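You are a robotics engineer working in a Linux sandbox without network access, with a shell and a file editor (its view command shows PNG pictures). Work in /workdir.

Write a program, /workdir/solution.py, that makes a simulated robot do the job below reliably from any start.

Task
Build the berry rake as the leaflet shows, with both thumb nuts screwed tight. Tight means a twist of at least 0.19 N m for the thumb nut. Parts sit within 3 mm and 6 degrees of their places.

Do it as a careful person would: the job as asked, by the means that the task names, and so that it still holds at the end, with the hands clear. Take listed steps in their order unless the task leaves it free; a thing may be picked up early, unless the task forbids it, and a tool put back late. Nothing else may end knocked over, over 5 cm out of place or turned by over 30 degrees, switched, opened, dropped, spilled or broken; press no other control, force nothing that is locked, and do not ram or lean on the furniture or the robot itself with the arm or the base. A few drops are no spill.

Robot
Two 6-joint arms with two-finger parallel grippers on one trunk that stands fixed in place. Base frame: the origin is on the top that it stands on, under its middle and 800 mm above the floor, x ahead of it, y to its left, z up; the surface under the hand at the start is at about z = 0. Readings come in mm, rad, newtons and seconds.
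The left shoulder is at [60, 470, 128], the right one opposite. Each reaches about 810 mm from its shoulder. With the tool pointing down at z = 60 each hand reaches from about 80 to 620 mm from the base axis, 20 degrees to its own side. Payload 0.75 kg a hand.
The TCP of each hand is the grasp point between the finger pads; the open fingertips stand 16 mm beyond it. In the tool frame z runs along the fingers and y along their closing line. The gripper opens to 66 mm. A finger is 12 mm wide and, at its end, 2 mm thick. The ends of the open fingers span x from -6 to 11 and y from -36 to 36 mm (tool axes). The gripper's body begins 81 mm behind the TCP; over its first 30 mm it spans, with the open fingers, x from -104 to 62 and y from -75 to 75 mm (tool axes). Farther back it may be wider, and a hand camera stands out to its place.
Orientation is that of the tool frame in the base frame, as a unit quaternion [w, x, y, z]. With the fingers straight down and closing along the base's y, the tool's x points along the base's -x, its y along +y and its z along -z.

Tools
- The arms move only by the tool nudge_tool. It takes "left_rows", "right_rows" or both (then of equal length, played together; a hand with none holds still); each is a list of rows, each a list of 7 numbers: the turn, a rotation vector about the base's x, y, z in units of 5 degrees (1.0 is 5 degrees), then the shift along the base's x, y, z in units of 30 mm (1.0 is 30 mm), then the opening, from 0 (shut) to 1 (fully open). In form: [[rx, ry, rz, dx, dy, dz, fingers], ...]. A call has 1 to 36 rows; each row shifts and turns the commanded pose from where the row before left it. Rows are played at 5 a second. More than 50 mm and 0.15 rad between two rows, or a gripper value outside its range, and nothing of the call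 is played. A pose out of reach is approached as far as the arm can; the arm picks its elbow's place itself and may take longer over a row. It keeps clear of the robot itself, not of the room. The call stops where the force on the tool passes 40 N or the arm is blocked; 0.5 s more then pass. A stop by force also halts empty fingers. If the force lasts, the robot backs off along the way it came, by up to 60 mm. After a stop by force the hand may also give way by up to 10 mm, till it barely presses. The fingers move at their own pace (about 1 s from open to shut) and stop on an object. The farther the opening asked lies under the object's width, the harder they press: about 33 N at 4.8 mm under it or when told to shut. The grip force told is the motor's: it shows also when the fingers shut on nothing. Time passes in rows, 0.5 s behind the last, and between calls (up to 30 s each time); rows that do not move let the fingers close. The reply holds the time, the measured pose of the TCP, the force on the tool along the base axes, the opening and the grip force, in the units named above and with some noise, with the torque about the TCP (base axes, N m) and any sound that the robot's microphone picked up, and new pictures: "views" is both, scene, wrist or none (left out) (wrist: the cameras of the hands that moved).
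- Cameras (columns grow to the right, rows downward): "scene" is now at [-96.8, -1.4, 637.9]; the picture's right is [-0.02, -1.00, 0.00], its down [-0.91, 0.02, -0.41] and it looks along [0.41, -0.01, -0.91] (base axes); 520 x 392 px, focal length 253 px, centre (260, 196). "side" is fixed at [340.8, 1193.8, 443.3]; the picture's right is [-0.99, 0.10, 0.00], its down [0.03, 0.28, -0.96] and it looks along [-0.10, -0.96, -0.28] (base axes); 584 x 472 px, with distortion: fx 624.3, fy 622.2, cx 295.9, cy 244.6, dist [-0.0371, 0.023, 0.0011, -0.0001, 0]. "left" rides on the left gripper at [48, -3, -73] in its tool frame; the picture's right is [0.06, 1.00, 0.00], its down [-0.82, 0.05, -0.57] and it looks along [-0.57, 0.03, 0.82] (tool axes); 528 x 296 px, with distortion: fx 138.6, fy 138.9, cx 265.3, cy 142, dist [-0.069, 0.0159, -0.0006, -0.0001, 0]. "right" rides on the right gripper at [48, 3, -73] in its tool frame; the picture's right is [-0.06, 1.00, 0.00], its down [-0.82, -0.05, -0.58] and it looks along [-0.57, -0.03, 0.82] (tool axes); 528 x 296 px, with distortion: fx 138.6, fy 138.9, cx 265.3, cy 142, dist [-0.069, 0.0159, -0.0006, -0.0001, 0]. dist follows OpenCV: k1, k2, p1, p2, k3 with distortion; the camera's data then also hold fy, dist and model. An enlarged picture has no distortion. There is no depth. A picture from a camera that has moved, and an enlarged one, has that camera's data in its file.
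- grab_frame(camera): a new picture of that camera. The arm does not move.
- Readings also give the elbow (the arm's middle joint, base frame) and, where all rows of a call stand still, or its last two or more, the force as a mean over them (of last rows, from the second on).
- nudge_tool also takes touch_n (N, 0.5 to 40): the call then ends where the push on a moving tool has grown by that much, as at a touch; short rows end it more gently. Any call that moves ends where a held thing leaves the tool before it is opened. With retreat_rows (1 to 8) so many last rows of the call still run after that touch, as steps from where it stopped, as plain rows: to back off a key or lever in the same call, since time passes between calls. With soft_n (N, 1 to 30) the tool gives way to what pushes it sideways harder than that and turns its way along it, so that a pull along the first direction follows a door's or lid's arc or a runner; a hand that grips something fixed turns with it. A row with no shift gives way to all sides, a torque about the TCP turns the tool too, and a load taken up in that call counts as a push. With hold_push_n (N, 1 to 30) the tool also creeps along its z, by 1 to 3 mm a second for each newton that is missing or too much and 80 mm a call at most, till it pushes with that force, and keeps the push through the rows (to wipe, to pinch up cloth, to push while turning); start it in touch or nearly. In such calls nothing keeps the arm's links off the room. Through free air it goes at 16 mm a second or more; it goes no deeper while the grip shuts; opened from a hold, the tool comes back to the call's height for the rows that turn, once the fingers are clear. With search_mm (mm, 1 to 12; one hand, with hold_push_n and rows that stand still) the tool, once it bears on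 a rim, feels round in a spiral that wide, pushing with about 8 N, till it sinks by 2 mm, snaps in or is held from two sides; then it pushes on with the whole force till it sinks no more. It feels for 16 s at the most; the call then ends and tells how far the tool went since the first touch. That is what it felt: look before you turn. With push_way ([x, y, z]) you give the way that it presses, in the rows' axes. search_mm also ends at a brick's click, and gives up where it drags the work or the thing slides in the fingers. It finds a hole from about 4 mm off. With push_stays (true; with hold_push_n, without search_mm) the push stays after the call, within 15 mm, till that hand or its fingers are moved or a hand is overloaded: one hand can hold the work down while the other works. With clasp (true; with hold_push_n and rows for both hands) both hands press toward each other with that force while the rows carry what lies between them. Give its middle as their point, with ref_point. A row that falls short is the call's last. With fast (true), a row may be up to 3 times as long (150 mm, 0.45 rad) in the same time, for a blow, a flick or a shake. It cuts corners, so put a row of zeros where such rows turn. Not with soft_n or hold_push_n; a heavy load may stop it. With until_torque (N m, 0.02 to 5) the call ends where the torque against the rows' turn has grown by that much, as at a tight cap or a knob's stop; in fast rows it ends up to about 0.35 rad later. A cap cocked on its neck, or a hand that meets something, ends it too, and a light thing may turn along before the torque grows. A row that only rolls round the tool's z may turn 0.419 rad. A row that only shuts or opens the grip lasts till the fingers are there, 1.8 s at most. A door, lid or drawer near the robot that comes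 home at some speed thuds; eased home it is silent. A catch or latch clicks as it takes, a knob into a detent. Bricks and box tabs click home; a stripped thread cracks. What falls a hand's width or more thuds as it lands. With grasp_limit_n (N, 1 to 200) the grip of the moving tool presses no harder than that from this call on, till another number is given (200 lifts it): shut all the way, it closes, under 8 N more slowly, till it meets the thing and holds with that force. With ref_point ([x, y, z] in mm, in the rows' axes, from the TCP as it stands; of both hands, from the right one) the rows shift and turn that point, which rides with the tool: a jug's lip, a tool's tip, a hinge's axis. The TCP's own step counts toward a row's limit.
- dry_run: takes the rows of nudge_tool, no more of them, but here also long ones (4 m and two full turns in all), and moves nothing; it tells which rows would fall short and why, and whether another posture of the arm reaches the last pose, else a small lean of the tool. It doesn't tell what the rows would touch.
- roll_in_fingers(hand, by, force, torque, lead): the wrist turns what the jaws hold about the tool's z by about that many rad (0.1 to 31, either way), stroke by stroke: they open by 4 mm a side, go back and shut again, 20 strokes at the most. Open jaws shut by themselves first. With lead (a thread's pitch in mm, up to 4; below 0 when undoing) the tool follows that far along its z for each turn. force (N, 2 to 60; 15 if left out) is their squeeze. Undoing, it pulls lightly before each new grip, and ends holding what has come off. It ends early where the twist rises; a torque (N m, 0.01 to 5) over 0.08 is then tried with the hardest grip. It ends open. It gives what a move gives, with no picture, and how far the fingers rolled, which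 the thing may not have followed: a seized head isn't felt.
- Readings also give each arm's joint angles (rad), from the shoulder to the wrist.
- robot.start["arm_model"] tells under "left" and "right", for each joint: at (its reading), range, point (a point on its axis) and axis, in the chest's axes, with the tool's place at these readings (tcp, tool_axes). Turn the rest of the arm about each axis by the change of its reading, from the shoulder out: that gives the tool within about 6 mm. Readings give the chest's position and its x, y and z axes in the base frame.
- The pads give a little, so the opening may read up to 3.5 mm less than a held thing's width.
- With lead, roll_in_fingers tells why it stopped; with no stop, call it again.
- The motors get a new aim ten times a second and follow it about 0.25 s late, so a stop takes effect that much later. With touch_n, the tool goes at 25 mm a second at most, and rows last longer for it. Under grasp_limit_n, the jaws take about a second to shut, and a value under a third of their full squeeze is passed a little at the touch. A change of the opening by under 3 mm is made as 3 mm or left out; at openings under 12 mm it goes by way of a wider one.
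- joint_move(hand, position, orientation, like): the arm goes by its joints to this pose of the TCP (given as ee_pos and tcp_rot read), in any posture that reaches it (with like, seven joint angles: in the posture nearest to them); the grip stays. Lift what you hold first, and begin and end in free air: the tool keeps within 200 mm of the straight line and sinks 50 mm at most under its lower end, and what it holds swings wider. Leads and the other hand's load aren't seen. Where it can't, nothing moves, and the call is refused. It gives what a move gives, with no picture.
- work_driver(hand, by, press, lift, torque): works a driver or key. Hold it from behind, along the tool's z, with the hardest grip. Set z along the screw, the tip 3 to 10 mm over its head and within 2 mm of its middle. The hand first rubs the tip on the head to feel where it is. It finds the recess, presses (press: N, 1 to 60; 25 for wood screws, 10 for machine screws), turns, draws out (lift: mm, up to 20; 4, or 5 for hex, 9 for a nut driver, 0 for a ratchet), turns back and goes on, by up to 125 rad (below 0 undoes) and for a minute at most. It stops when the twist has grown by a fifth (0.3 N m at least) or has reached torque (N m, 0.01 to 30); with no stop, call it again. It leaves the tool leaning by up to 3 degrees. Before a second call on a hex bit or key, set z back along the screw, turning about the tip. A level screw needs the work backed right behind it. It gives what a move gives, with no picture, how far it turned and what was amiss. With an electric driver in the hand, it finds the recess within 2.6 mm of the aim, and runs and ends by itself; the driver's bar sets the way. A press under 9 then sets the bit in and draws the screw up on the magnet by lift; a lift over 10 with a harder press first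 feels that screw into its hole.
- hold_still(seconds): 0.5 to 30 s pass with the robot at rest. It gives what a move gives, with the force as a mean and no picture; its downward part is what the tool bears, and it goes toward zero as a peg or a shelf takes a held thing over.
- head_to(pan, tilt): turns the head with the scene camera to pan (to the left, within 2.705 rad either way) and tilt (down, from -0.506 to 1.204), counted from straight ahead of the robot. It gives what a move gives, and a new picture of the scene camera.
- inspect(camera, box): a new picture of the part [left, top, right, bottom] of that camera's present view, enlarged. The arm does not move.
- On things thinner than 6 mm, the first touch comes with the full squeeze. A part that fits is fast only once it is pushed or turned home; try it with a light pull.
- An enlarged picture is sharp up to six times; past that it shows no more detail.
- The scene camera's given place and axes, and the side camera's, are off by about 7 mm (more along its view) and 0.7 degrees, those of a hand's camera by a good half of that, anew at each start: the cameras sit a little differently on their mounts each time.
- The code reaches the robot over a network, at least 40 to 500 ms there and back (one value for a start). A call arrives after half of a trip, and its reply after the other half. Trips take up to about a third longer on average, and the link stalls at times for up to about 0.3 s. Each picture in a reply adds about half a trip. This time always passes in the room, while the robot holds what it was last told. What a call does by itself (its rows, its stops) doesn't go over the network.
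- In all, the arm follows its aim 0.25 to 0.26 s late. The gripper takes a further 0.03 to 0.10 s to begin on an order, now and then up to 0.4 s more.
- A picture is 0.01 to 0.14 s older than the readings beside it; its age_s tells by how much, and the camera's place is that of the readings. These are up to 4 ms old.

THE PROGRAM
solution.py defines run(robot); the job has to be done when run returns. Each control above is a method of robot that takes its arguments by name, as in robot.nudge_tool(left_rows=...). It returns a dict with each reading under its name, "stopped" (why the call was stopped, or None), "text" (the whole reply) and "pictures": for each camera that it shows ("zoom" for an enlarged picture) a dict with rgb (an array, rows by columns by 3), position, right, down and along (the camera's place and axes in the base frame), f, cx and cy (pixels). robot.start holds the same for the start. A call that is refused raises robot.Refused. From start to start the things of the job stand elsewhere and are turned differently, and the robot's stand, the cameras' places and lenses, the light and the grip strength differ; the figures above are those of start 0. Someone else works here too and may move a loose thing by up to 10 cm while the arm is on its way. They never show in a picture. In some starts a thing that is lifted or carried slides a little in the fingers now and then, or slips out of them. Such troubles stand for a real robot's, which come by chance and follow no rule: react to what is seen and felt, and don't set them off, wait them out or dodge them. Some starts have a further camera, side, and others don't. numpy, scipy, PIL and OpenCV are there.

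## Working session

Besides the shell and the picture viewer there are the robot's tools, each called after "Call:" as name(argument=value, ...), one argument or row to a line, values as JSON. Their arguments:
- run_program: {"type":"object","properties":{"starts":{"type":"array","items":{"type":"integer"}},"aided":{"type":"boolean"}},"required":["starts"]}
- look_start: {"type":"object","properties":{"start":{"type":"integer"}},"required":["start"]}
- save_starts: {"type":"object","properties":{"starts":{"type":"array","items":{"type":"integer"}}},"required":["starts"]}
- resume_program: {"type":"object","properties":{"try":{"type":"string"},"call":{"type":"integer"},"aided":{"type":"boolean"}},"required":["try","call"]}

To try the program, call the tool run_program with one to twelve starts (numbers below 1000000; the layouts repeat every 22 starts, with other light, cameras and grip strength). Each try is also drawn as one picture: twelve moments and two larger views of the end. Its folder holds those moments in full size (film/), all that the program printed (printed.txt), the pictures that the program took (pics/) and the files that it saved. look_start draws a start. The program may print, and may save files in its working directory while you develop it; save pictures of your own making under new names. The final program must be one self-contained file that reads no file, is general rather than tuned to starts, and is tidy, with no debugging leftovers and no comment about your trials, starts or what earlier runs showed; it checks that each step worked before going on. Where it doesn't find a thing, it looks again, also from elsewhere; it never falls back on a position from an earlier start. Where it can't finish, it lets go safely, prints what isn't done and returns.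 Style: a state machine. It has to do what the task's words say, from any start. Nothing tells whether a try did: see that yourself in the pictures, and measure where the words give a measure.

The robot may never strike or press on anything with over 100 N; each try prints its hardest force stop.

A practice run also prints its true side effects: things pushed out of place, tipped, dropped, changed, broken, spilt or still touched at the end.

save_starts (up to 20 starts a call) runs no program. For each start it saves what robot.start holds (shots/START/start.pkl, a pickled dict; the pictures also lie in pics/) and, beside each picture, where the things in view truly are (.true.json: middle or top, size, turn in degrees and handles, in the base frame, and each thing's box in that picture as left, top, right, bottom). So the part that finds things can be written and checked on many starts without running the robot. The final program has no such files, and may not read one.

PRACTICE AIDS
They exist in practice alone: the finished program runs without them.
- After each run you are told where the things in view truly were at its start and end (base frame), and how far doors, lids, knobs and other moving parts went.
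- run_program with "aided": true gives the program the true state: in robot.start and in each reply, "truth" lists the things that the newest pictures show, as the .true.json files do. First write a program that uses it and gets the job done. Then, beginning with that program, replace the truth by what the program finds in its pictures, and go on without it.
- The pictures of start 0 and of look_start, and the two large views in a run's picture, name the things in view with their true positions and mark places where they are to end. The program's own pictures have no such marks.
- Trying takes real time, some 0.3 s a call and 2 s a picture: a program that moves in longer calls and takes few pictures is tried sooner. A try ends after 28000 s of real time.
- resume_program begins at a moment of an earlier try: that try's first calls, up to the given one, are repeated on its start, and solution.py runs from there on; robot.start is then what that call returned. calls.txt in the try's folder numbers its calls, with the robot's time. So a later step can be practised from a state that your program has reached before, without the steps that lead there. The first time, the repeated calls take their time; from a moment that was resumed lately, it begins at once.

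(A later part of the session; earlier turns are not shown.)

```bash
cd /workdir && cat src/50_head.py src/60_plan.py
```

```text
# ---------------------------------------------------------------- finding things

def resting(shape, turn, middle, level):
    """The shape turned so, with its middle over a point and its lowest corner on the level."""
    x, y, _ = middle - apply(turn, shape.middle)
    return shifted(turn, x, y, level - apply(turn, shape.cloud)[:, 2].min())


def patches(view, part, world, fingers=()):
    """The middles of the picture's patches that could be this part, each with how odd it is for that."""
    mask, on_rake = view.likeness(part.kind.material), np.zeros((view.height, view.width), bool)
    alike = [(other.shape, other.T) for other in world.parts.values()
             if other is not part and other.T is not None and part.kind.material in other.kind.colours]
    for shape, T in alike + list(fingers) + ([(BODY, world.body)] if part.kind.material == 'wood' else []):
        mask &= ~view.silhouette(shape, T, 2)
    for shape, T in world.standing(part)[1:]:
        on_rake |= view.silhouette(shape, T, 2)
    usual = {'steel': 5000, 'red': 5000, 'blue': 2500, 'wood': 8000, 'brass': 550}[part.kind.material]
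    found = []
    for region, unlikely in ((mask & ~on_rake, 0.0), (mask & on_rake, 1.0)):
        region = cv2.morphologyEx(np.uint8(region), cv2.MORPH_CLOSE, np.ones((5, 5)))
        _, _, stats, middles = cv2.connectedComponentsWithStats(region)
        for area, uv in zip(stats[1:, cv2.CC_STAT_AREA], middles[1:]):
            point = view.on_level(uv, BOARD_TOP + 7)
            oddness = abs(np.log(area / view.scale(point) ** 2 / usual))
            if oddness < 1.9 and world.in_workspace(point):
                found.append((oddness + unlikely, point))
    return found


def borne_out(view, part, fit, fingers=(), match=0.42):
    """Whether the fitted outline follows the picture's edges and holds the part's colour."""
    if not fit.good(match, 20):
        return False
    inside = view.silhouette(part.shape, fit.T)
    for shape, T in fingers:
        inside &= ~view.silhouette(shape, T)
    return part.kind.material == 'steel' or not inside.any() or view.likeness(part.kind.material, 0.5)[inside].mean() > 0.15


def likeliest(view, part, world, attempts):
    """The best of several rough fits, each with its fitter, once they are set on the ground where nothing else bears them."""
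    shape, fits = part.shape, []
    for fit, fitter in sorted(attempts, key=lambda attempt: -attempt[0].merit):
        if len(fits) < 8 and view.holds(shape, fit.T):
            cloud, middle = apply(fit.T, shape.cloud), apply(fit.T, shape.middle)
            gap, ray = world.over_ground(cloud), middle - view.eye
            slide = ray * gap / -ray[2] if gap < 0 or world.room(cloud, part) > 4 else np.zeros(3)
            guess = shifted(fitter.guess, *(middle + slide - apply(fitter.guess, shape.middle)))
            fitter = Fitter([view], shape, guess, spread(9, 9, 6, 1.0), fitter.occluders, middle + slide)
            fits.append(fitter.refine(fitter.rough(shifted(fit.T, *slide)).T))
    clouds = (apply(fit.T, shape.cloud) for fit in fits)
    possible = [fit for fit, cloud in zip(fits, clouds) if min(world.over_ground(cloud), world.room(cloud, part)) > -2.8]
    return max(possible, key=lambda fit: fit.merit, default=Fit(None))


def identify(view, part, point, world, fingers=()):
    """Fits a part that shows near the point in any of the ways that it can lie."""
    shape, others = part.shape, world.standing(part)[1:] + list(fingers)
    uv, size, flat, leaning = view.project(point), np.linalg.norm(shape.high - shape.low), [], []
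    for level in world.levels(view, uv, size / 2):
        for rx, ry in part.kind.rests:
            for yaw in range(0, 360 if shape is not NUT or ry % 180 else 1, 20 if shape is not NUT else 30):
                turn = pose(rx=rx, ry=ry, rz=yaw)
                middle = view.on_level(uv, apply(resting(shape, turn, point, level), shape.middle)[2])
                for chances, sigma in ((flat, spread(1, 9, size / 10, 1)), (leaning, spread(8, 9, size / 10, 5))):
                    fitter = Fitter([view], shape, resting(shape, turn, middle, level), sigma, others, middle)
                    chances += [(score, T, fitter) for score, T in fitter.guesses(10, 1)]
    best = [chance for chances in (flat, leaning) for chance in sorted(chances, key=lambda c: -c[0])[:12]]
    return likeliest(view, part, world, [(fitter.rough(T), fitter) for _, T, fitter in best])


def follow(view, part, lead, world, fingers=()):
    """Fits a part that fell at a pose and may have slid or tipped from there."""
    others, middle = world.standing(part) + list(fingers), apply(lead, part.shape.middle)
    attempts = []
    for sigma, tries, keep in ((spread(1, 3, 4, 1), 30, 3), (spread(3, 14, 18, 3), 150, 6), (spread(14, 14, 18, 10), 400, 14)):
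        fitter = Fitter([view], part.shape, lead, sigma, others, middle)
        attempts += [(fitter.rough(T), fitter) for _, T in fitter.guesses(tries, keep)]
    return likeliest(view, part, world, attempts)


def other_way_up(view, T, hiding):
    """By how much the picture fits the tines better if the comb seen at T is turned over."""
    def match(guess):
        pivot = apply(guess, (0, 0, 7))
        bar = Fitter([view], COMB, guess, spread(3, 2, 2.5, 2.5), hiding, pivot).search(30, 4).T
        return Fitter([view], TINED_COMB, bar, spread(1.5, 1, 1, 1), hiding, pivot).refine(bar, (2.4, 1.6, 1.1, 0.8), 2000).match

    return match(T @ COMB_OVER) - match(T)


def search(world, part, views, close_up, fingers=()):
    """The part's pose if it shows where it fell or in one of the views, or None; close_up takes a picture of given points."""
    found = sorted((patch for view in views for patch in patches(view, part, world, fingers)), key=lambda f: f[0])
    places = [(apply(lead, part.shape.middle), lead) for lead in part.leads] + [(point, None) for _, point in found[:6]]
    reach, best = 0.65 * np.linalg.norm(part.shape.high - part.shape.low), Fit(None)
    for point, lead in places:
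        view = close_up(point + reach * np.array([(1, 1, 0), (1, -1, 0), (-1, 1, 0), (-1, -1, 0)]))
        fit = identify(view, part, point, world, fingers) if lead is None else follow(view, part, lead, world, fingers)
        if fit.match > best.match and borne_out(view, part, fit, fingers):
            best = fit
        if best.match > 0.6:
            break
    return best.T


class Head:
    """The scene camera; once the board is found, its place is corrected against the board."""
    GAZES = ((0.0, 1.0), (-0.4, 1.0), (0.4, 1.0), (0.0, 0.75))

    def __init__(self, link, world):
        self.link, self.world = link, world
        self.correction, self.whole = np.eye(4), None

    def turn(self, pan, tilt):
        picture = self.link.call('head_to', pan=pan, tilt=tilt)['pictures']['scene']
        self.whole = View(picture, camera_pose(picture) @ self.correction)

    def view(self, points):
        picture = self.link.enlarge('scene', self.whole, points)
        return View(picture, camera_pose(picture) @ self.correction)

    def board_views(self, board):
        """Two enlarged pictures that cover the board and the table in front of it."""
        return [self.view(apply(board, [(x, y, z) for x in (-230, 125) for y in ys for z in (0, 50)]))
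                for ys in ((-20, 480), (-390, 100))]

    def guess_board(self):
        """Slides the colours of the parts in their holders over the picture."""
        along = np.linspace(-1, 1, 9)[:, None]
        spots = [('red', apply(home, along * (45, 0, 0) + (35, 0, 40))) for home in SIDE_HOMES]
        spots += [('red', apply(HANDLE_HOME, along * (40, 0, 0) + (0, 0, 50))), ('blue', apply(HANDLE_HOME, along * (0, 55, 0))),
                  ('blue', apply(GATE_HOME, along * (0, 45, 0))), ('wood', apply(TOP_HOME, along * (0, 60, 0) + (0, 0, 10))),
                  ('wood', apply(BODY_HOME, along * (0, 45, 0) + (0, 0, 10)))]
        maps = {m: cv2.GaussianBlur(np.float32(self.whole.likeness(m)), (0, 0), 2.0) for m in ('red', 'blue', 'wood')}
        places = np.stack(np.meshgrid(np.arange(150, 480, 6.0), np.arange(-450, 450, 6.0), [0.0]), axis=-1).reshape(-1, 3)
        best = (-1, None)
        for yaw in range(-30, 31, 5):
            score = 0
            for material, points in spots:
                uv = self.whole.project(places[:, None] + apply(pose(rz=yaw), points))
                score = score + np.sqrt(cv2.remap(maps[material], np.float32(uv), None, cv2.INTER_LINEAR).mean(axis=1))
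            best = max(best, (score.max(), pose(*places[score.argmax()], rz=yaw)), key=lambda b: b[0])
        return best[1]

    def find_board(self):
        for gaze in self.GAZES:
            self.turn(*gaze)
            guess = self.guess_board()
            self.world.lay_out(guess)
            group = [(shape, inv(guess) @ T) for shape, T in self.world.standing()]
            views = self.board_views(guess)
            fit = Fitter([self.whole], group, guess, spread(1, 3, 10, 8)).search(100)
            fit = Fitter(views, group, fit.T, spread(1, 1, 4, 10)).search(100)
            if fit.good(0.42, 300):
                upright = twisted(fit.T, np.r_[np.cross(fit.T[:3, 2], (0, 0, 1)), 0, 0, 0], self.whole.eye)
                along = self.whole.place[:3, 2]
                board = levelled(shifted(upright, *(-along * upright[2, 3] / along[2])), 0)
                self.correction = inv(self.whole.place) @ board @ inv(fit.T) @ self.whole.place
                self.whole.place = self.whole.place @ self.correction
                self.world.lay_out(board)
                return
        raise Setback('the parts board is not to be seen')

    def find_rake(self):
        """Looks for the rake where it stood, and then all around."""
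        world = self.world
        guess, loose = levelled(world.body, BOARD_TOP), [(p.shape, p.T) for p in world.parts.values() if p.loose()]

        def near(T):
            view = self.view(apply(T, [(x, y, z) for x in (-135, 70) for y in (-90, 90) for z in (0, 100)]))
            return Fitter([view], world.rake(), T, spread(0.3, 3, 6, 0.7), loose).search()

        fit = near(guess)
        if not fit.good(0.48, 100):
            view = self.view(apply(guess, [(x, y, 0) for x in (-230, 160) for y in (-190, 190)]))
            wide = Fitter([view], world.rake(), guess, spread(0.3, 15, 50, 0.5), loose).search(300, 12)
            fit = max(fit, near(wide.T), key=lambda f: f.match)
        if not fit.good(0.35, 100):
            raise Setback('the rake is not to be seen')
        world.move_body(levelled(fit.T, BOARD_TOP))

    def confirm(self, part, T, sigma):
        """The part's pose, if it shows about at T."""
        view = self.view(apply(T, part.shape.middle + 1.3 * (part.shape.corners - part.shape.middle)))
        others = self.world.standing(part)
        fit = Fitter([view], part.shape, T, sigma, others, apply(T, part.shape.middle)).search(30, 3)
        return fit.T if borne_out(view, part, fit) else None

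    def search(self, part):
        """The part's pose wherever it lies on or by the board, or None."""
        return search(self.world, part, self.board_views(self.world.board), self.view)


# ---------------------------------------------------------------- planning

# The seat tells that the goal is in the rake; with no goal, the part is lifted for the other hand to take.
Transfer = namedtuple('Transfer', 'cost part arm pinch start goal seat')


def within_reach(arm, T):
    """T, drawn toward the shoulder as far as the arm needs; None if that doesn't help."""
    inward = unit(arm.shoulder[:2] - T[:2, 3])
    for distance in (0, 10, 20, 35, 50, 75, 100, 140, 190):
        nearer = shifted(T, *(inward * distance))
        if arm.solve(nearer) is not None:
            return nearer
    return None


def route(world, arm, goal):
    """The lowest way up, across and down to the goal that keeps clear, as three lists of joint angles."""
    def clear(T):
        return world.clearance(arm.cloud(T), arm.held)

    room = 18.0 if arm.held is None else 24.0
    needs = (min(clear(arm.tool) - 2, room), room, min(clear(goal) - 2, room))
    best = (-np.inf, None)
    for extra in (0, 15, 30, 45, 60, 80, 105, 135, 170, 210, 260, 320):
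        height = min(arm.tool[2, 3], goal[2, 3]) + extra
        up, over = (within_reach(arm, shifted(T, z=max(0, height - T[2, 3]))) for T in (arm.tool, goal))
        legs = [None] if up is None or over is None else [arm.line(None, up), arm.line(up, over, 30), arm.line(over, goal)]
        if all(leg is not None for leg in legs):
            poses = [[arm.true_tool(q) for q in leg] for leg in legs]
            poses[1].append(up)
            spare = min(clear(T) - need for leg, need in zip(poses, needs) for T in leg)
            best = max(best, (spare, legs), key=lambda b: b[0])
            if spare >= 0:
                break
    if best[0] < 9 - room:
        raise Setback('no clear way')
    return best[1]


def effort(world, arm, part, T, pinch, lift):
    """What it costs this arm to hold the part at T with this pinch and lift it; None where it can't."""
    tool = T @ pinch.tool
    if tool[2, 2] > -np.cos(np.radians(50)) or abs(tool[2, 1]) > 0.4:
        return None
    q = arm.solve(shifted(tool, z=lift), 1.0)
    if q is None or arm.solve(tool, 1.0) is None:
        return None
    fingers = gripper_cloud(min(pinch.width + 8, arm.FULL_OPENING))
    gap = min(world.clearance(apply(shifted(tool, z=up), fingers), part) for up in (0, 12, 30))
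    stretch = np.linalg.norm(apply(tool, (0, 0, -200)) - arm.shoulder)
    strain = max(0, stretch - 550) / 20 + 0.3 * max(0, abs(q[5]) - 2) + 4 * abs(tool[2, 1])
    return None if gap < 1.5 else max(0, 6 - gap) + strain


def alike(part, T):
    """The poses that can't be told from T."""
    return [T @ pose(rz=turn) for turn in part.kind.turns]


def apart(held, pinch):
    """Whether a second gripper can come in to its pinch beside the one that holds the part."""
    first = (held.tool, held.width + 9)
    pairs = [pair for back in (0, 25, 55) for pair in permutations([first, (pinch.tool @ pose(z=-back), pinch.width + 10)])]
    return all(shape.distance(apply(inv(T) @ tool, gripper_cloud(opening))) > 7
               for (tool, opening), other in pairs for shape, T in gripper_shapes(*other))


class Planner:
    """Chooses hand and pinch for the parts as they lie now."""
    DETOUR = 9.0

    def __init__(self, world, arms, failed=()):
        """failed lists the transfers that have gone wrong; grips like theirs count as dearer."""
        self.world, self.arms, self.known = world, arms, {}
        self.failed = [(plan.arm, plan.start @ plan.pinch.tool) for plan in failed]

    def distrust(self, arm, tool):
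        twists = [twist_between(tried, tool) for other, tried in self.failed if other is arm]
        return 3.0 * sum(np.linalg.norm(twist[:3]) < 0.2 and np.linalg.norm(twist[3:]) < 10 for twist in twists)

    def cheapest(self, arm, part, T, pinch, lift):
        """The least effort over the poses like T, with that pose; None if none serves."""
        key = (arm, part, T.tobytes(), id(pinch), lift)
            costs = [(effort(self.world, arm, part, like, pinch, lift), like) for like in alike(part, T)]
            costs = [(cost + self.distrust(arm, like @ pinch.tool) + 2 * (n > 0 and part.shape is not NUT), like)
                     for n, (cost, like) in enumerate(costs) if cost is not None]
            self.known[key] = min(costs, key=lambda c: c[0], default=None)

    def delivery(self, arm, part, pinch, goal, seat):
        """The effort of setting the part down at the goal, with its pose there and that pose in the rake; or None."""
        lift = 20 if seat is None else part.kind.entry + 10 - pinch.gap
        found = self.cheapest(arm, part, shifted(goal @ pinch.lie, z=pinch.gap), pinch, lift)
        return found and (*found, None if seat is None else inv(self.world.body) @ shifted(found[1], z=-pinch.gap))

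    def transfer(self, part, start, goal, seat=None, limit=np.inf):
        """The best way for one hand to take the part from start to goal, or None."""
        best = None
        for pinch in sorted(part.kind.pinches, key=lambda p: p.cost):
            if pinch.cost >= limit or (part.shape is NUT and seat is not None and tilt_of(pinch.tool) < 175):
                continue
            for arm in self.arms:
                taking = self.cheapest(arm, part, start, pinch, 25)
                giving = taking and self.delivery(arm, part, pinch, goal, seat)
                cost = giving and pinch.cost + taking[0] + giving[0]
                if giving and cost < limit:
                    limit, best = cost, Transfer(cost, part, arm, pinch, taking[1], *giving[1:])
        return best

    def free_places(self, part, turns):
        """Poses in which the part would lie on the board with room around it, the handiest first."""
        world = self.world
        spots = [apply(world.board, (x, y, 0)) for x in (-65, 0) for y in range(-280, 321, 40)]
        for spot in sorted(spots, key=lambda spot: np.hypot(spot[0] - 200, spot[1] + 40)):
            for turn in turns:
                T = resting(part.shape, world.board @ turn, spot, BOARD_TOP)
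                if (all(map(world.on_board, apply(T, part.shape.corners))) and not world.in_the_way(part, T)
                        and world.room(apply(T, part.shape.cloud), part) > 20):
                    yield T

    def stations(self, part, turns):
        """Places where the part can be left for another grip, as (pose, seat or None); a side can only stand in a slot."""
        world = self.world
        if part.shape is SIDE:
            places = [(world.body @ seat, seat) for seat in SIDE_SEATS.values()]
            sides = [p for p in world.parts.values() if p.shape is SIDE and p.T is not None]
            return [(T, seat) for T, seat in places if all(np.linalg.norm(p.T[:3, 3] - T[:3, 3]) > 20 for p in sides)]
        return [] if part.shape is GATE else [(T, None) for T in islice(self.free_places(part, turns), 8)]

    def way_down(self, arm, pinch):
        """The free place on the board that suits the part in this arm's hand best, held with that pinch; or None."""
        part = arm.held
        turns = [pose(rz=yaw) @ pinch.lie for yaw in range(0, 360, 45)]
        places = [shifted(T, z=pinch.gap) for T in islice(self.free_places(part, turns), 80)]
        costs = [(effort(self.world, arm, part, T, pinch, 30), T) for T in places]
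        return min((c for c in costs if c[0] is not None), key=lambda c: c[0], default=(None, None))[1]

    def aside(self, part):
        """A transfer that sets the part down, upright if it can, out of the way."""
        for tilt in (0, 90) if part.shape is NUT else (0,):
            turns = [pose(ry=tilt, rz=yaw) for yaw in (0, 90, 180, 270)[:1 if part.shape is NUT and not tilt else 4]]
            best = None
            for station, in_rake in self.stations(part, turns):
                best = self.transfer(part, part.T, station, in_rake, np.inf if best is None else best.cost - 1) or best
            if best:
                return best
        return None

    def meeting_place(self, part, giver, held, taker, pinch):
        """A pose of the part in the air at which both hands reach their pinches, each from its own side; or None."""
        a, b = held.tool[:3, 2], pinch.tool[:3, 2]
        up, across = unit(-a - b), unit(a - b)
        fork = frame(np.c_[np.cross(across, up), across, up], (held.tool + pinch.tool)[:3, 3] / 2)
        tools = ((giver, held.tool), (taker, pinch.tool), (giver, held.tool @ pose(z=-50)), (taker, pinch.tool @ pose(z=-55)))
        cloud = np.vstack([part.shape.cloud] + [apply(tool, gripper_cloud(Arm.FULL_OPENING)) for _, tool in tools[:2]])
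        for z, x, yaw, tilt in product((160, 200, 250, 300), (220, 170), (0, 35, -35), (0, 15, -15)):
            T = pose(x, 0, z, rx=tilt, rz=yaw + 90 * (1 + giver.side)) @ inv(fork)
            postures = (arm.solve(T @ tool, 15.0) for arm, tool in tools)
            if all(q is not None and q[4] > 0.42 and abs(q[3]) < 1.7 and abs(q[5]) < 2.8 for q in postures):
                if self.world.clearance(apply(T, cloud), part) > 27:
                    return T
        return None

    def take_over(self, part, giver, held, seat):
        """The best transfer by which the other hand takes the part from the giver to its seat or to a station; or None."""
        taker = next(arm for arm in self.arms if arm is not giver)
        goals = [(0, self.world.body @ seat, seat)]
        goals += [(self.DETOUR, *station) for station in self.stations(part, [pose(rz=yaw) for yaw in (0, 90, -90)])]
        options = [(pinch.cost + extra + giving[0], pinch, giving) for pinch in part.kind.pinches if apart(held, pinch)
                   for extra, goal, in_rake in goals for giving in [self.delivery(taker, part, pinch, goal, in_rake)] if giving]
        tried = set()
        for cost, pinch, giving in sorted(options, key=lambda option: option[0]):
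            if id(pinch) not in tried and len(tried) < 8:
                tried.add(id(pinch))
                place = self.meeting_place(part, giver, held, taker, pinch)
                if place is not None:
                    return Transfer(cost + place[2, 3] / 40, part, taker, pinch, place, *giving[1:])
        return None

    def rescue(self, part, seat):
        """The best way to lift a part that has fallen over so that the other hand can take it; or None."""
        takings = [(pinch.cost + taking[0], arm, pinch, taking[1]) for pinch in part.kind.rescues for arm in self.arms
                   for taking in [self.cheapest(arm, part, part.T, pinch, 25)] if taking]
        limit, best = np.inf, None
        for cost, arm, pinch, start in sorted(takings, key=lambda taking: taking[0]):
            second = cost + 4 < limit and self.take_over(part, arm, pinch, seat)
            if second and cost + second.cost < limit:
                limit, best = cost + second.cost, Transfer(cost + second.cost, part, arm, pinch, start, None, None)
        return best

    def step(self, parts, seat):
        """The next transfer toward fitting one of these parts at the seat: straight there, by a station or by the other hand."""
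        goal = self.world.body @ seat
        plans = [self.transfer(part, part.T, goal, seat) for part in parts]
        best = min(filter(None, plans), key=lambda plan: plan.cost, default=None)
        limit = np.inf if best is None else best.cost - self.DETOUR
        for part in parts:
            turns = [pose(rz=yaw) for yaw in ((0,) if part.shape is NUT else (0, 90, -90))]
            for station, in_rake in self.stations(part, turns) if limit > 0 else ():
                second = self.transfer(part, station, goal, seat, limit)
                first = second and self.transfer(part, part.T, station, in_rake, limit - second.cost)
                if first:
                    limit, best = first.cost + second.cost - 1, first
        for part in parts:
            best = best or self.aside(part) or self.rescue(part, seat)
        return best
```

```bash
cd /workdir && sed -n 1,300p src/70_hand.py
```

```text
# ---------------------------------------------------------------- what a hand does

class Hand:
    """The skills of one arm."""
    # Views of the board for calibration, in the board's frame: x, y, z, yaw, lean.
    LOOKS = {'right': ((0, -20, 150, 0, 0), (32, -40, 150, 90, 0), (40, -230, 130, 90, 0), (0, -130, 140, 180, 0),
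                       (-50, -40, 140, 0, 25), (30, -30, 140, -70, 0), (-40, 150, 120, 40, 20)),
             'left': ((0, 240, 140, 0, 0), (40, 150, 140, -90, 0), (30, 330, 120, -90, 0), (-20, 60, 150, -50, 20),
                      (20, 220, 130, 70, 0), (0, 40, 150, 0, 0))}
    ON_NUT, ROUND_NUT = 24.7, 34.0

    def __init__(self, arm, world):
        self.arm, self.world, self.pinch = arm, world, None
        self.calibrated, self.drag = False, 3.0
        self.free = None            # the arm's bias before it began to press
        self.rest = grasp(200, 470 * arm.side, 290, 0)

    # ---- going about

    def travel(self, goal):
        for leg in route(self.world, self.arm, goal):
            if np.abs(leg[-1] - self.arm.q).max() > 0.012:
                self.arm.drive(leg)
                self.check_hold()

    def above(self, T, height, least=0.0):
        """T raised by that height, or as much of it as the arm reaches."""
        for up in np.linspace(height, least, 6):
            if self.arm.solve(shifted(T, z=up)) is not None:
                return shifted(T, z=up)
        raise Setback('out of reach')

    def rise(self, height, pace):
        """Goes straight up by that height or most of it; at the end of its reach the arm draws in as it rises."""
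        arm = self.arm
        goals = [shifted(arm.tool, z=up) for up in np.linspace(height, height / 2, 4)]
        goal = next((T for T in goals if arm.solve(T) is not None), None)
        goal = within_reach(arm, goals[0]) if goal is None else goal
        if goal is not None:
            arm.move(goal, pace)

    def parked(self):
        return np.linalg.norm(self.arm.tool[:3, 3] - self.rest[:3, 3]) < 40

    def park(self):
        arm = self.arm
        if self.parked():
            return
        if self.world.board is not None:
            return self.travel(self.rest)
        arm.move(within_reach(arm, shifted(arm.tool, z=self.rest[2, 3] - arm.tool[2, 3])), 30)
        arm.move(self.rest, 35)

    def go_over(self, tool):
        """Goes to about this pose, higher if something stands there; False if it can't."""
        arm = self.arm
        for up in (0, 35, 70):
            goal = within_reach(arm, shifted(tool, z=up))
            if goal is not None and self.world.clearance(arm.cloud(goal)) > 25:
                self.travel(goal)
                arm.send([], rest=1)
                return True
        return False

    def calibrate(self):
        """Learns the arm's and its camera's errors from several views of the board."""
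        arm, world = self.arm, self.world
        group = [(shape, T) for shape, T in world.standing() if shape not in (COMB, NUT)]
        fingers_seen, good = arm.sight_fingers(), 0
        for look in self.LOOKS[arm.name]:
            if not self.go_over(world.board @ grasp(*look)):
                continue
            view = arm.view()
            pivot = arm.tool[:3, 3]
            fit = Fitter([view], group, np.eye(4), arm.doubt(), arm.finger_masks(), pivot).search(100 if good < 2 else 20)
            if fit.good(0.42, 120):
                arm.learn(arm.q, inv(fit.T) @ view.place, pivot, fit.evidence)
                good += 1
            fingers_seen = fingers_seen or arm.sight_fingers()
        self.calibrated = good >= 3 and fingers_seen
        if not self.calibrated:
            raise Setback('the %s arm could not be calibrated' % arm.name)

    # ---- looking

    def view_of(self, shape, T, margin=12.0):
        grown = shape.corners + margin * np.sign(shape.corners - shape.middle)
        return self.arm.view(self.ahead(apply(T, grown)))

    def ahead(self, points):
        """The points, those behind the camera drawn forward."""
        camera = self.arm.tool @ self.arm.mount()
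        local = apply(inv(camera), points)
        local[:, 2] = np.maximum(local[:, 2], 30)
        return apply(camera, local)

    def scout(self, part, places):
        """Looks for a part from over these places in turn, given as x, y and the tool's yaw; returns its pose or None."""
        arm = self.arm
        for x, y, yaw in places:
            if self.go_over(grasp(x, y, 120, yaw)):
                T = search(self.world, part, [arm.view()], lambda points: arm.view(self.ahead(points)), arm.finger_masks())
                if T is not None:
                    return T
        return None

    def sight_part(self, part, sigma, view=None):
        """Refits a part that should lie about where it was last seen; False if it doesn't show there."""
        view = view or self.view_of(part.shape, part.T, 10 + 1.5 * sigma[3])
        hiding = self.arm.finger_masks() + self.world.standing(part)
        sigma = np.maximum(sigma, spread(0, part.kind.spin, 0, 0))
        fit = Fitter([view], part.shape, part.T, sigma, hiding, part.middle(), part.T).search()
        seen = borne_out(view, part, fit, self.arm.finger_masks(), 0.38)
        if seen:
            part.T = fit.T
        return seen

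    def lies_overturned(self, comb, tool):
        """Looks steeply down on the comb, from a pose near this one: whether it lies the other way up than was thought."""
        looks = [grasp(*apply(comb.T, (0, 0, 7)) + (0, 0, 45), yaw_of(comb.T) + yaw, lean) for lean in (0, -15, -30, -42) for yaw in (90, -90)]
        look = min((T for T in looks if self.arm.solve(T) is not None), key=lambda T: np.linalg.norm(turn_vector(T @ inv(tool))), default=tool)
        lead = 0.0
        for up in (0, 20, -8):
            if abs(lead) < 0.08 and self.go_over(shifted(look, z=up)):
                view = self.view_of(COMB, comb.T, 19)
                if self.sight_part(comb, spread(4, 4, 6, 7), view):
                    lead += other_way_up(view, comb.T, self.arm.finger_masks() + self.world.standing(comb))
        return lead > 0.04

    def sight_held(self, more=(), needed=True):
        """Measures how the part lies in the fingers: about as it did, or else slid or turned between the pads."""
        arm, part = self.arm, self.arm.held
        views = [self.view_of(part.shape, arm.tool @ arm.in_hand, 9), *more]
        sway = 2.0 if part.shape in (GATE, HANDLE, NUT) else 0.5
        pivot = apply(arm.tool, (TIP_X, 0, TIP_Z - 4))
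        hiding = arm.finger_masks() + [(shape, self.world.body @ seat) for shape, seat in self.world.rake(part)]

        def fitted(guess, turn, slide, tries, keep):
            sigma = np.r_[np.radians([sway, turn, 1.0]), slide, 0.5, slide]
            return Fitter(views, part.shape, guess, sigma, hiding, pivot, arm.tool).search(tries, keep)

        fit = fitted(arm.tool @ arm.in_hand, 3.0, 2.0, 40, 6)
        for _ in range(2):
            slid = fitted(fit.T, 13.0, 5.0, 200, 10)
            if slid.match < fit.match + 0.04:
                break
            fit = fitted(slid.T, 3.0, 2.0, 20, 3)
        seen = borne_out(views[0], part, fit, arm.finger_masks(), 0.33)
        if seen:
            arm.in_hand = inv(arm.tool) @ fit.T
        elif needed:
            raise Setback('the %s does not show in the fingers' % part.name)
        return seen

    def sight_rake(self, more=(), without=None):
        """Measures where the rake stands: roughly by all of it, then finely by its body."""
        arm, world = self.arm, self.world
        views = [self.view_of(BODY, world.body, 5), *more]
        hiding = arm.finger_masks() + ([(arm.held.shape, arm.tool @ arm.in_hand)] if arm.held else [])
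        if without is not None:
            hiding.append((without.shape, without.T))
        pivot, rake = apply(world.body, (0, 0, 40)), world.rake(without)

        def fitted(guess, yaw, lateral, tries):
            return Fitter(views, rake, levelled(guess, BOARD_TOP), spread(0.4, yaw, lateral, 0.7), hiding, pivot).search(tries)

        fit = fitted(world.body, 1.5, 3, 30)
        if not fit.good(0.5, 60):
            fit = max(fit, fitted(fitted(world.body, 5, 9, 150).T, 1.5, 3, 10), key=lambda f: f.match)
        if not fit.good(0.33, 60):
            raise Setback('the rake does not show where it stood')
        hiding += [(shape, fit.T @ seat) for shape, seat in rake[1:]]
        world.move_body(Fitter(views, BODY, levelled(fit.T, BOARD_TOP), spread(0.15, 0.4, 0.6, 0.25), hiding, pivot).refine(fit.T).T)

    # ---- holding

    def holds(self):
        return self.arm.opening > self.pinch.width - 5

    def present_pinch(self):
        return self.pinch._replace(tool=inv(self.arm.in_hand))

    def askew(self):
        """Whether the held part has turned far between the pads."""
        return np.linalg.norm(turn_vector(self.arm.in_hand @ self.pinch.tool)) > np.radians(10)

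    def can_set(self, T, lift):
        """Whether the held part, as it now lies in the fingers, can be lowered to T from that height."""
        return effort(self.world, self.arm, self.arm.held, T, self.present_pinch(), lift) is not None

    def check_hold(self):
        if self.arm.held is not None and not self.holds():
            raise Setback('the %s has left the fingers' % self.arm.held.name)

    def sink(self, depth, firmness=8.0, step=3.0, overrun=10.0):
        """Lowers the tool by that depth, or till it is borne with so many newtons beyond the joints' drag.

        The aim goes no farther than the overrun beyond a tool that has stopped.
        """
        arm = self.arm
        start, short = arm.tool, 0.0
        self.free = arm.bias() if self.free is None else self.free
        while start[2, 3] - arm.tool[2, 3] < depth - 0.6:
            gone = start[2, 3] - arm.tool[2, 3]
            down = min(step, depth - gone + 0.3)
            arm.move(shifted(start, z=-gone - down))
            went = start[2, 3] - arm.tool[2, 3] - gone
            if went > 0.6 * down:
                short, self.free = 0.0, arm.bias() if arm.force[2] < self.drag + 2.5 else self.free
                self.drag += 0.25 * np.clip(arm.force[2] - self.drag, -2, 1)
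            else:
                short += down - went
            if short > overrun or (short > 2.5 and arm.force[2] > self.drag + firmness):
                break

    def ease(self):
        """Stops pressing, without lifting."""
        free, self.free = self.free, None
        if free is not None:
            self.arm.relax(free)

    def approach(self, plan):
        """Goes over the part and looks; returns whether the planned pinch still serves."""
        arm, part, pinch = self.arm, plan.part, plan.pinch
        part.T, arm.order = plan.start, min(pinch.width + 14, arm.FULL_OPENING)
        if part.shape is COMB and abs(part.T[2, 2]) > 0.7 and self.lies_overturned(part, part.T @ pinch.tool):
            part.T = part.T @ COMB_OVER
            return False
        self.travel(self.above(part.T @ pinch.tool, 45, 25))
        if not self.sight_part(part, spread(4, 4, 6, 7)):
            raise Setback('the %s is not where it was' % part.name)
        if effort(self.world, arm, part, part.T, pinch, 22) is None:
            return False
        arm.settle(shifted(part.T @ pinch.tool, z=22), (2, 2, 3))
        self.sight_part(part, spread(1.5, 1.5, 1.5, 1.5))
        return True

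    def pick(self, plan):
        arm, part, pinch = self.arm, plan.part, plan.pinch
        tool = part.T @ pinch.tool
        wide, narrow = (self.world.clearance(arm.cloud(tool, opening), part) for opening in (arm.order, pinch.width + 8))
        if wide < min(5, narrow - 1):
            arm.grip(pinch.width + 8)
        arm.settle(shifted(tool, z=13), (1, 1, 2))
        arm.settle(tool, (1, 1, 0.8), tries=8)
        if arm.tool[2, 3] > tool[2, 3] + 1.5:
            self.sink(arm.tool[2, 3] - tool[2, 3], 4.0)
            self.ease()
        self.close_on(part, pinch)
        part.T = None
        self.rise(max(28, part.kind.entry + 4), 5.0)
        self.check_hold()
        self.sight_held()

    def close_on(self, part, pinch):
        """Shuts the fingers that are round the part; for the thin edge of a gate that lies flat, they first touch the ground."""
        arm, tool = self.arm, part.T @ pinch.tool
        if np.abs(twist_between(arm.tool, tool, apply(tool, (TIP_X, 0, TIP_Z)))[3:]).max() > 3.0:
            raise Setback('the fingers did not get round the %s' % part.name)
        if part.shape is GATE and pinch.width > 30:
            self.sink(4.0, 3.0, 2.0, 5.0)
            self.ease()
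        arm.grip(0)
        if abs(arm.opening - pinch.width + 1.5) > 3.5:
            raise Setback('the fingers shut to %.1f mm on the %s' % (arm.opening, part.name))
        in_hand = inv(arm.tool) @ part.T
        in_hand[1, 3] -= apply(in_hand, apply(pinch.tool, (TIP_X, 0, TIP_Z - 4)))[1]
        arm.held, arm.in_hand, self.pinch = part, in_hand, pinch
        part.seat, part.leads = None, []

    def hold_up(self, place):
        arm = self.arm
        self.travel(place @ inv(arm.in_hand))
        self.sight_held()
        arm.held.T = arm.tool @ arm.in_hand

    def take_over(self, part, pinch):
        """Takes hold of the part that the other hand holds up."""
        arm = self.arm
        arm.order = pinch.width + 14
        self.travel(part.T @ pinch.tool @ pose(z=-55))
        for back, sigma in ((25, spread(4, 4, 6, 6)), (12, spread(1.5, 1.5, 1.5, 1.5))):
            if not self.sight_part(part, sigma):
                raise Setback('the %s does not show in the other hand' % part.name)
            arm.settle(part.T @ pinch.tool @ pose(z=-back), (1.5, 1.5, 1.5))
        arm.settle(part.T @ pinch.tool, (1, 1, 1), tries=8)
        self.close_on(part, pinch)

    def back_away(self):
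        """Leaves a part to the other hand: opens, draws back the way the fingers point and goes to rest."""
        self.open_up()
        if not self.parked():
            self.arm.move(within_reach(self.arm, self.arm.tool @ pose(z=-50)), 6.0)
            self.park()

    def open_up(self):
        arm = self.arm
        if arm.held is not None:
```

```bash
cd /workdir && sed -n 300,540p src/70_hand.py
```

```text
        if arm.held is not None:
            arm.held.T, arm.held = arm.tool @ arm.in_hand, None
        if arm.order < arm.opening - 3:
            arm.grip(max(arm.opening + 9, 20))

    def let_go(self):
        self.open_up()
        self.rise(30, 6.0)

    def draw_back(self):
        """After a setback: goes up with what it still holds, or else with open fingers."""
        arm = self.arm
        self.ease()
        if arm.held is not None and not self.holds():
            arm.held.leads, arm.held = [self.world.landing(arm.held, arm.tool @ arm.in_hand)], None
        if arm.held is None:
            return self.let_go()
        self.rise(30, 5.0)

    def lowest(self, tool):
        """How far the held part's lowest corner is over the board with the tool at this pose."""
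        return apply(tool @ self.arm.in_hand, self.arm.held.shape.cloud)[:, 2].min() - BOARD_TOP

    def set_down(self, place):
        """Sets the held part down at a free place on the board."""
        arm = self.arm
        self.travel(self.above(place @ inv(arm.in_hand), 25, 12))
        self.sight_held(needed=False)
        arm.settle(shifted(place, z=6) @ inv(arm.in_hand), (3, 3, 1.5), tries=4)
        self.sink(self.lowest(arm.tool) - self.pinch.gap + 1.5, 4.0)
        self.ease()
        self.let_go()

    def square_up(self, place):
        """Presses the held part's lower edge on the board, so that it turns back between the pads."""
        tool = place @ self.pinch.tool
        self.travel(self.above(tool, 12 - self.lowest(tool), 5 - self.lowest(tool)))
        self.sink(self.arm.tool[2, 3] - tool[2, 3] + 3, 14.0)
        self.ease()
        self.rise(25, 5.0)
        self.sight_held()

    # ---- fitting

    def holding_at(self, place):
        """The tool's pose that has the held part at this pose in the body's frame."""
        return self.world.body @ place @ inv(self.arm.in_hand)

    def held_points(self, points):
        """Where points of the held part are, in the body's frame."""
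        return apply(inv(self.world.body) @ self.arm.tool @ self.arm.in_hand, points)

    def heights_over(self, seat):
        return self.held_points(self.arm.held.kind.marks)[:, 2] - seat[2, 3]

    def sight_both(self):
        close = [self.arm.view()]
        self.sight_held(more=close)
        self.sight_rake(close)

    def line_up(self, place, within, marks=None):
        marks = self.arm.held.kind.marks if marks is None else marks
        return self.arm.settle(self.holding_at(place), within, apply(self.arm.in_hand, marks), 16)

    def hover(self, place):
        """Brings the held part just over a place in the rake and measures both anew."""
        part = self.arm.held
        peek = part.kind.peek
        self.travel(self.above(self.holding_at(shifted(place, x=-peek)), 14 if peek else 26, 6))
        self.sight_both()
        if not self.can_set(self.world.body @ place, 6):
            raise Setback('the %s cannot be put in as it lies in the fingers' % part.name)
        self.arm.move(self.above(self.holding_at(place), 14, 6), 10.0)
        self.line_up(shifted(place, z=4), (1.5, 1.5, 1.5))
        (self.sight_held if peek else self.sight_both)()

    def fit_on(self, seat):
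        """Lowers the held part over its pegs or studs, or into its notches; where it catches part way, it is eased past."""
        arm, kind = self.arm, self.arm.held.kind
        low, leeway = self.pinch.gap or kind.proud - 1.5, 3.2
        for dx, dy in ((0, 0), (0, 0), (-0.8, 0), (0.8, 0), (0, 0.8), (0, -0.8)):
            self.hover(shifted(seat, z=kind.entry))
            start = kind.entry + 2
            for firmness in (7.0, 12.0, 12.0):
                self.line_up(shifted(seat, dx, dy, start), (kind.play, kind.play, 1.0))
                self.sink(self.heights_over(seat).mean() - low, firmness)
                self.ease()
                self.check_hold()
                self.sight_held()
                height = self.heights_over(seat).mean()
                if height < low + leeway:
                    return
                if height >= kind.entry - 4:
                    break
                start, leeway = height + 4, min(leeway + 0.6, 5.0)
            self.lift_out(seat)
        raise Setback('the %s does not go on' % arm.held.name)

    def lift_out(self, seat):
        """Draws the held part straight up, clear of what it was to go on."""
        self.rise(max(self.arm.held.kind.entry + 6 - self.heights_over(seat).min(), 6), 4.0)
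        self.check_hold()

    def slot_in(self, seat):
        """Dips the tongue's front corner into the slot, slides it to the slot's end and lets the rest down."""
        arm, front = self.arm, SIDE_TONGUE[0]

        def dipped(pitch, back, depth, aside=0.0):
            return seat @ pose(front[0] + back, aside, SLOT_DEPTH - depth) @ pose(ry=-pitch) @ pose(-front[0])

        def behind():
            return apply(inv(seat), self.held_points(front))[0] - front[0]

        def let_down(aside):
            self.free = arm.bias()
            for pitch, back in ((5, 1.5), (5, -1), (3.5, -1.5), (2, -2), (0, -2)):
                arm.move(self.holding_at(dipped(pitch, min(back, behind() - 0.6), 4.5, aside)))
            for _ in range(3):
                self.sink(self.heights_over(seat).mean() + 0.3)
                self.ease()
                if self.heights_over(seat).mean() < 2.5:
                    break
                arm.move(self.holding_at(dipped(0, behind() - 1.5, SLOT_DEPTH - 1 - self.heights_over(seat)[0], aside)))

        self.hover(dipped(5, 4, 0))
        for aside in (0, 0, 0.6, -0.6, 0, 1.1, -1.1, 0, 0.6, -0.6):
            self.line_up(dipped(5, 4, -1.5, aside), (1.5, 0.35, 0.9), [front, (15, 0, 0)])
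            self.sink(self.heights_over(seat)[0] - SLOT_DEPTH + 4.5)
            self.ease()
            self.check_hold()
            if self.heights_over(seat)[0] < SLOT_DEPTH - 2.5:
                let_down(aside)
                self.sight_held()
                if self.heights_over(seat).max() < 3.5:
                    return
            self.lift_out(seat)
            self.sight_both()
            if self.askew():
                break
        raise Setback('the %s does not go in' % arm.held.name)

    def check_seated(self, part, seat):
        """Looks at a part just fitted; returns the twist by which it is off its seat."""
        part.T = self.world.body @ seat
        view = self.view_of(part.shape, part.T)
        self.sight_rake([view], part)
        part.T = self.world.body @ seat
        if not self.sight_part(part, spread(2, 1.5, 1.5, 3), view):
            raise Setback('the %s does not show in its seat' % part.name)
        return twist_between(self.world.body @ seat, part.T, part.middle())

    # ---- screwing

    def nut_grip(self, seat, height):
        """The tool's pose in the middle of a stroke, round a nut that far over its seat; None if out of reach."""
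        for yaw in (-90 * self.arm.side, 90 * self.arm.side):
            middle = self.world.body @ pose(*seat[:3, 3], rz=yaw) @ pose(z=6.5 + 0.8 * height + TIP_Z, ry=180)
            if all(self.arm.solve(shifted(middle, z=up) @ pose(rz=end)) is not None for up, end in ((0, 32), (22, -32))):
                return middle
        return None

    def go_over_nut(self, nut):
        self.arm.order = self.ROUND_NUT
        self.travel(self.above(self.nut_grip(nut.seat, THREAD_LENGTH), 30, 18))

    def sight_nut(self, nut):
        """Looks at a nut on its stud; returns its height over the seat and the tool's pose for turning it."""
        off = self.check_seated(nut, nut.seat)
        if np.hypot(*off[3:5]) > 2.5 or not -2 < off[5] < THREAD_LENGTH + 2.5:
            raise Setback('the %s is not on its stud' % nut.name)
        height = float(np.clip(off[5], 0, THREAD_LENGTH))
        tool = self.nut_grip(nut.seat, height)
        if tool is None:
            raise Setback('the %s has gone out of reach' % nut.name)
        return height, shifted(tool, *off[3:5])

    def surround(self, tool):
        """Brings the open fingers round the nut; with its joints left slack, the hand doesn't creep during the strokes."""
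        arm, tip = self.arm, [(0, 0, TIP_Z)]

        def miss():
            return np.abs(apply(arm.tool, tip) - apply(tool, tip)).max()

        arm.roll_freely(np.degrees(turn_vector(inv(arm.tool) @ tool)[2]))
        if arm.tool[2, 3] > tool[2, 3] + 8:
            arm.settle(shifted(tool, z=14), (1, 1, 2), tip)
            self.sink(arm.tool[2, 3] - tool[2, 3] - 1, 5.0)
            self.ease()
        if miss() > 1.8:
            arm.settle(tool, (1.2, 1.2, 1.2), tip, 6)
            arm.relax(arm.bias())
        if miss() > 6.5:
            raise Setback('the fingers did not get round the nut')

    def stroke(self, tool, sweep, pace, torque, press=0.0):
        """Turns the nut clockwise once, from this pose of the tool on; True where the torque ends it."""
        arm = self.arm
        self.surround(tool)
        free = arm.bias()
        if abs(arm.grip(0) - self.ON_NUT) > 1.6:
            raise Setback('the fingers shut to %.1f mm on the nut' % arm.opening)
        if press:
            self.sink(4, press, 2.0, 2.5 * press)
        stopped = arm.roll(sweep, pace, until_torque=torque)
        if press or stopped:
            self.free = free
            self.ease()
        arm.grip(self.ROUND_NUT)
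        if stopped and 'torque' not in stopped:
            raise Setback('the wrist was stopped: %s' % stopped)
        return bool(stopped)

    def run_down(self, nut):
        """Screws the nut down till it bears, looking after each turn; the loose rake doesn't yet turn with it."""
        for _ in range(int(THREAD_LENGTH / THREAD_PITCH) + 5):
            height, tool = self.sight_nut(nut)
            low = height < 1.5 * THREAD_PITCH
            pace, torque = (6.1, 0.08) if low else (15.1, 0.12)
            if any(self.stroke(tool @ pose(rz=-30), 60, pace, torque) for _ in range(6)) and low:
                return
        raise Setback('the %s does not come to bear' % nut.name)

    def tighten(self, nut, stops):
        """Presses the rake down and turns the nut by two flats; True once the full torque has ended so many strokes.

        It presses harder where the rake turns along; fingers that keep slipping press less and are asked for less of a margin.
        """
        press = 6.0
        for attempt in range(20):
            before = self.world.body
            _, tool = self.sight_nut(nut)
            if yaw_of(inv(before) @ self.world.body) < -2.5 and attempt:
                press = min(press + 2, 10)
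            elif attempt > 3:
                press = max(press - 0.7, 3)
            start = yaw_of(inv(tool) @ nut.T) % NUT_FACET - 30
            stops -= self.stroke(tool @ pose(rz=start), 16, 1.0, TIGHT + float(np.interp(attempt, (4, 9), (0.03, 0.004))), press)
            if not stops:
                return True
        return False
```

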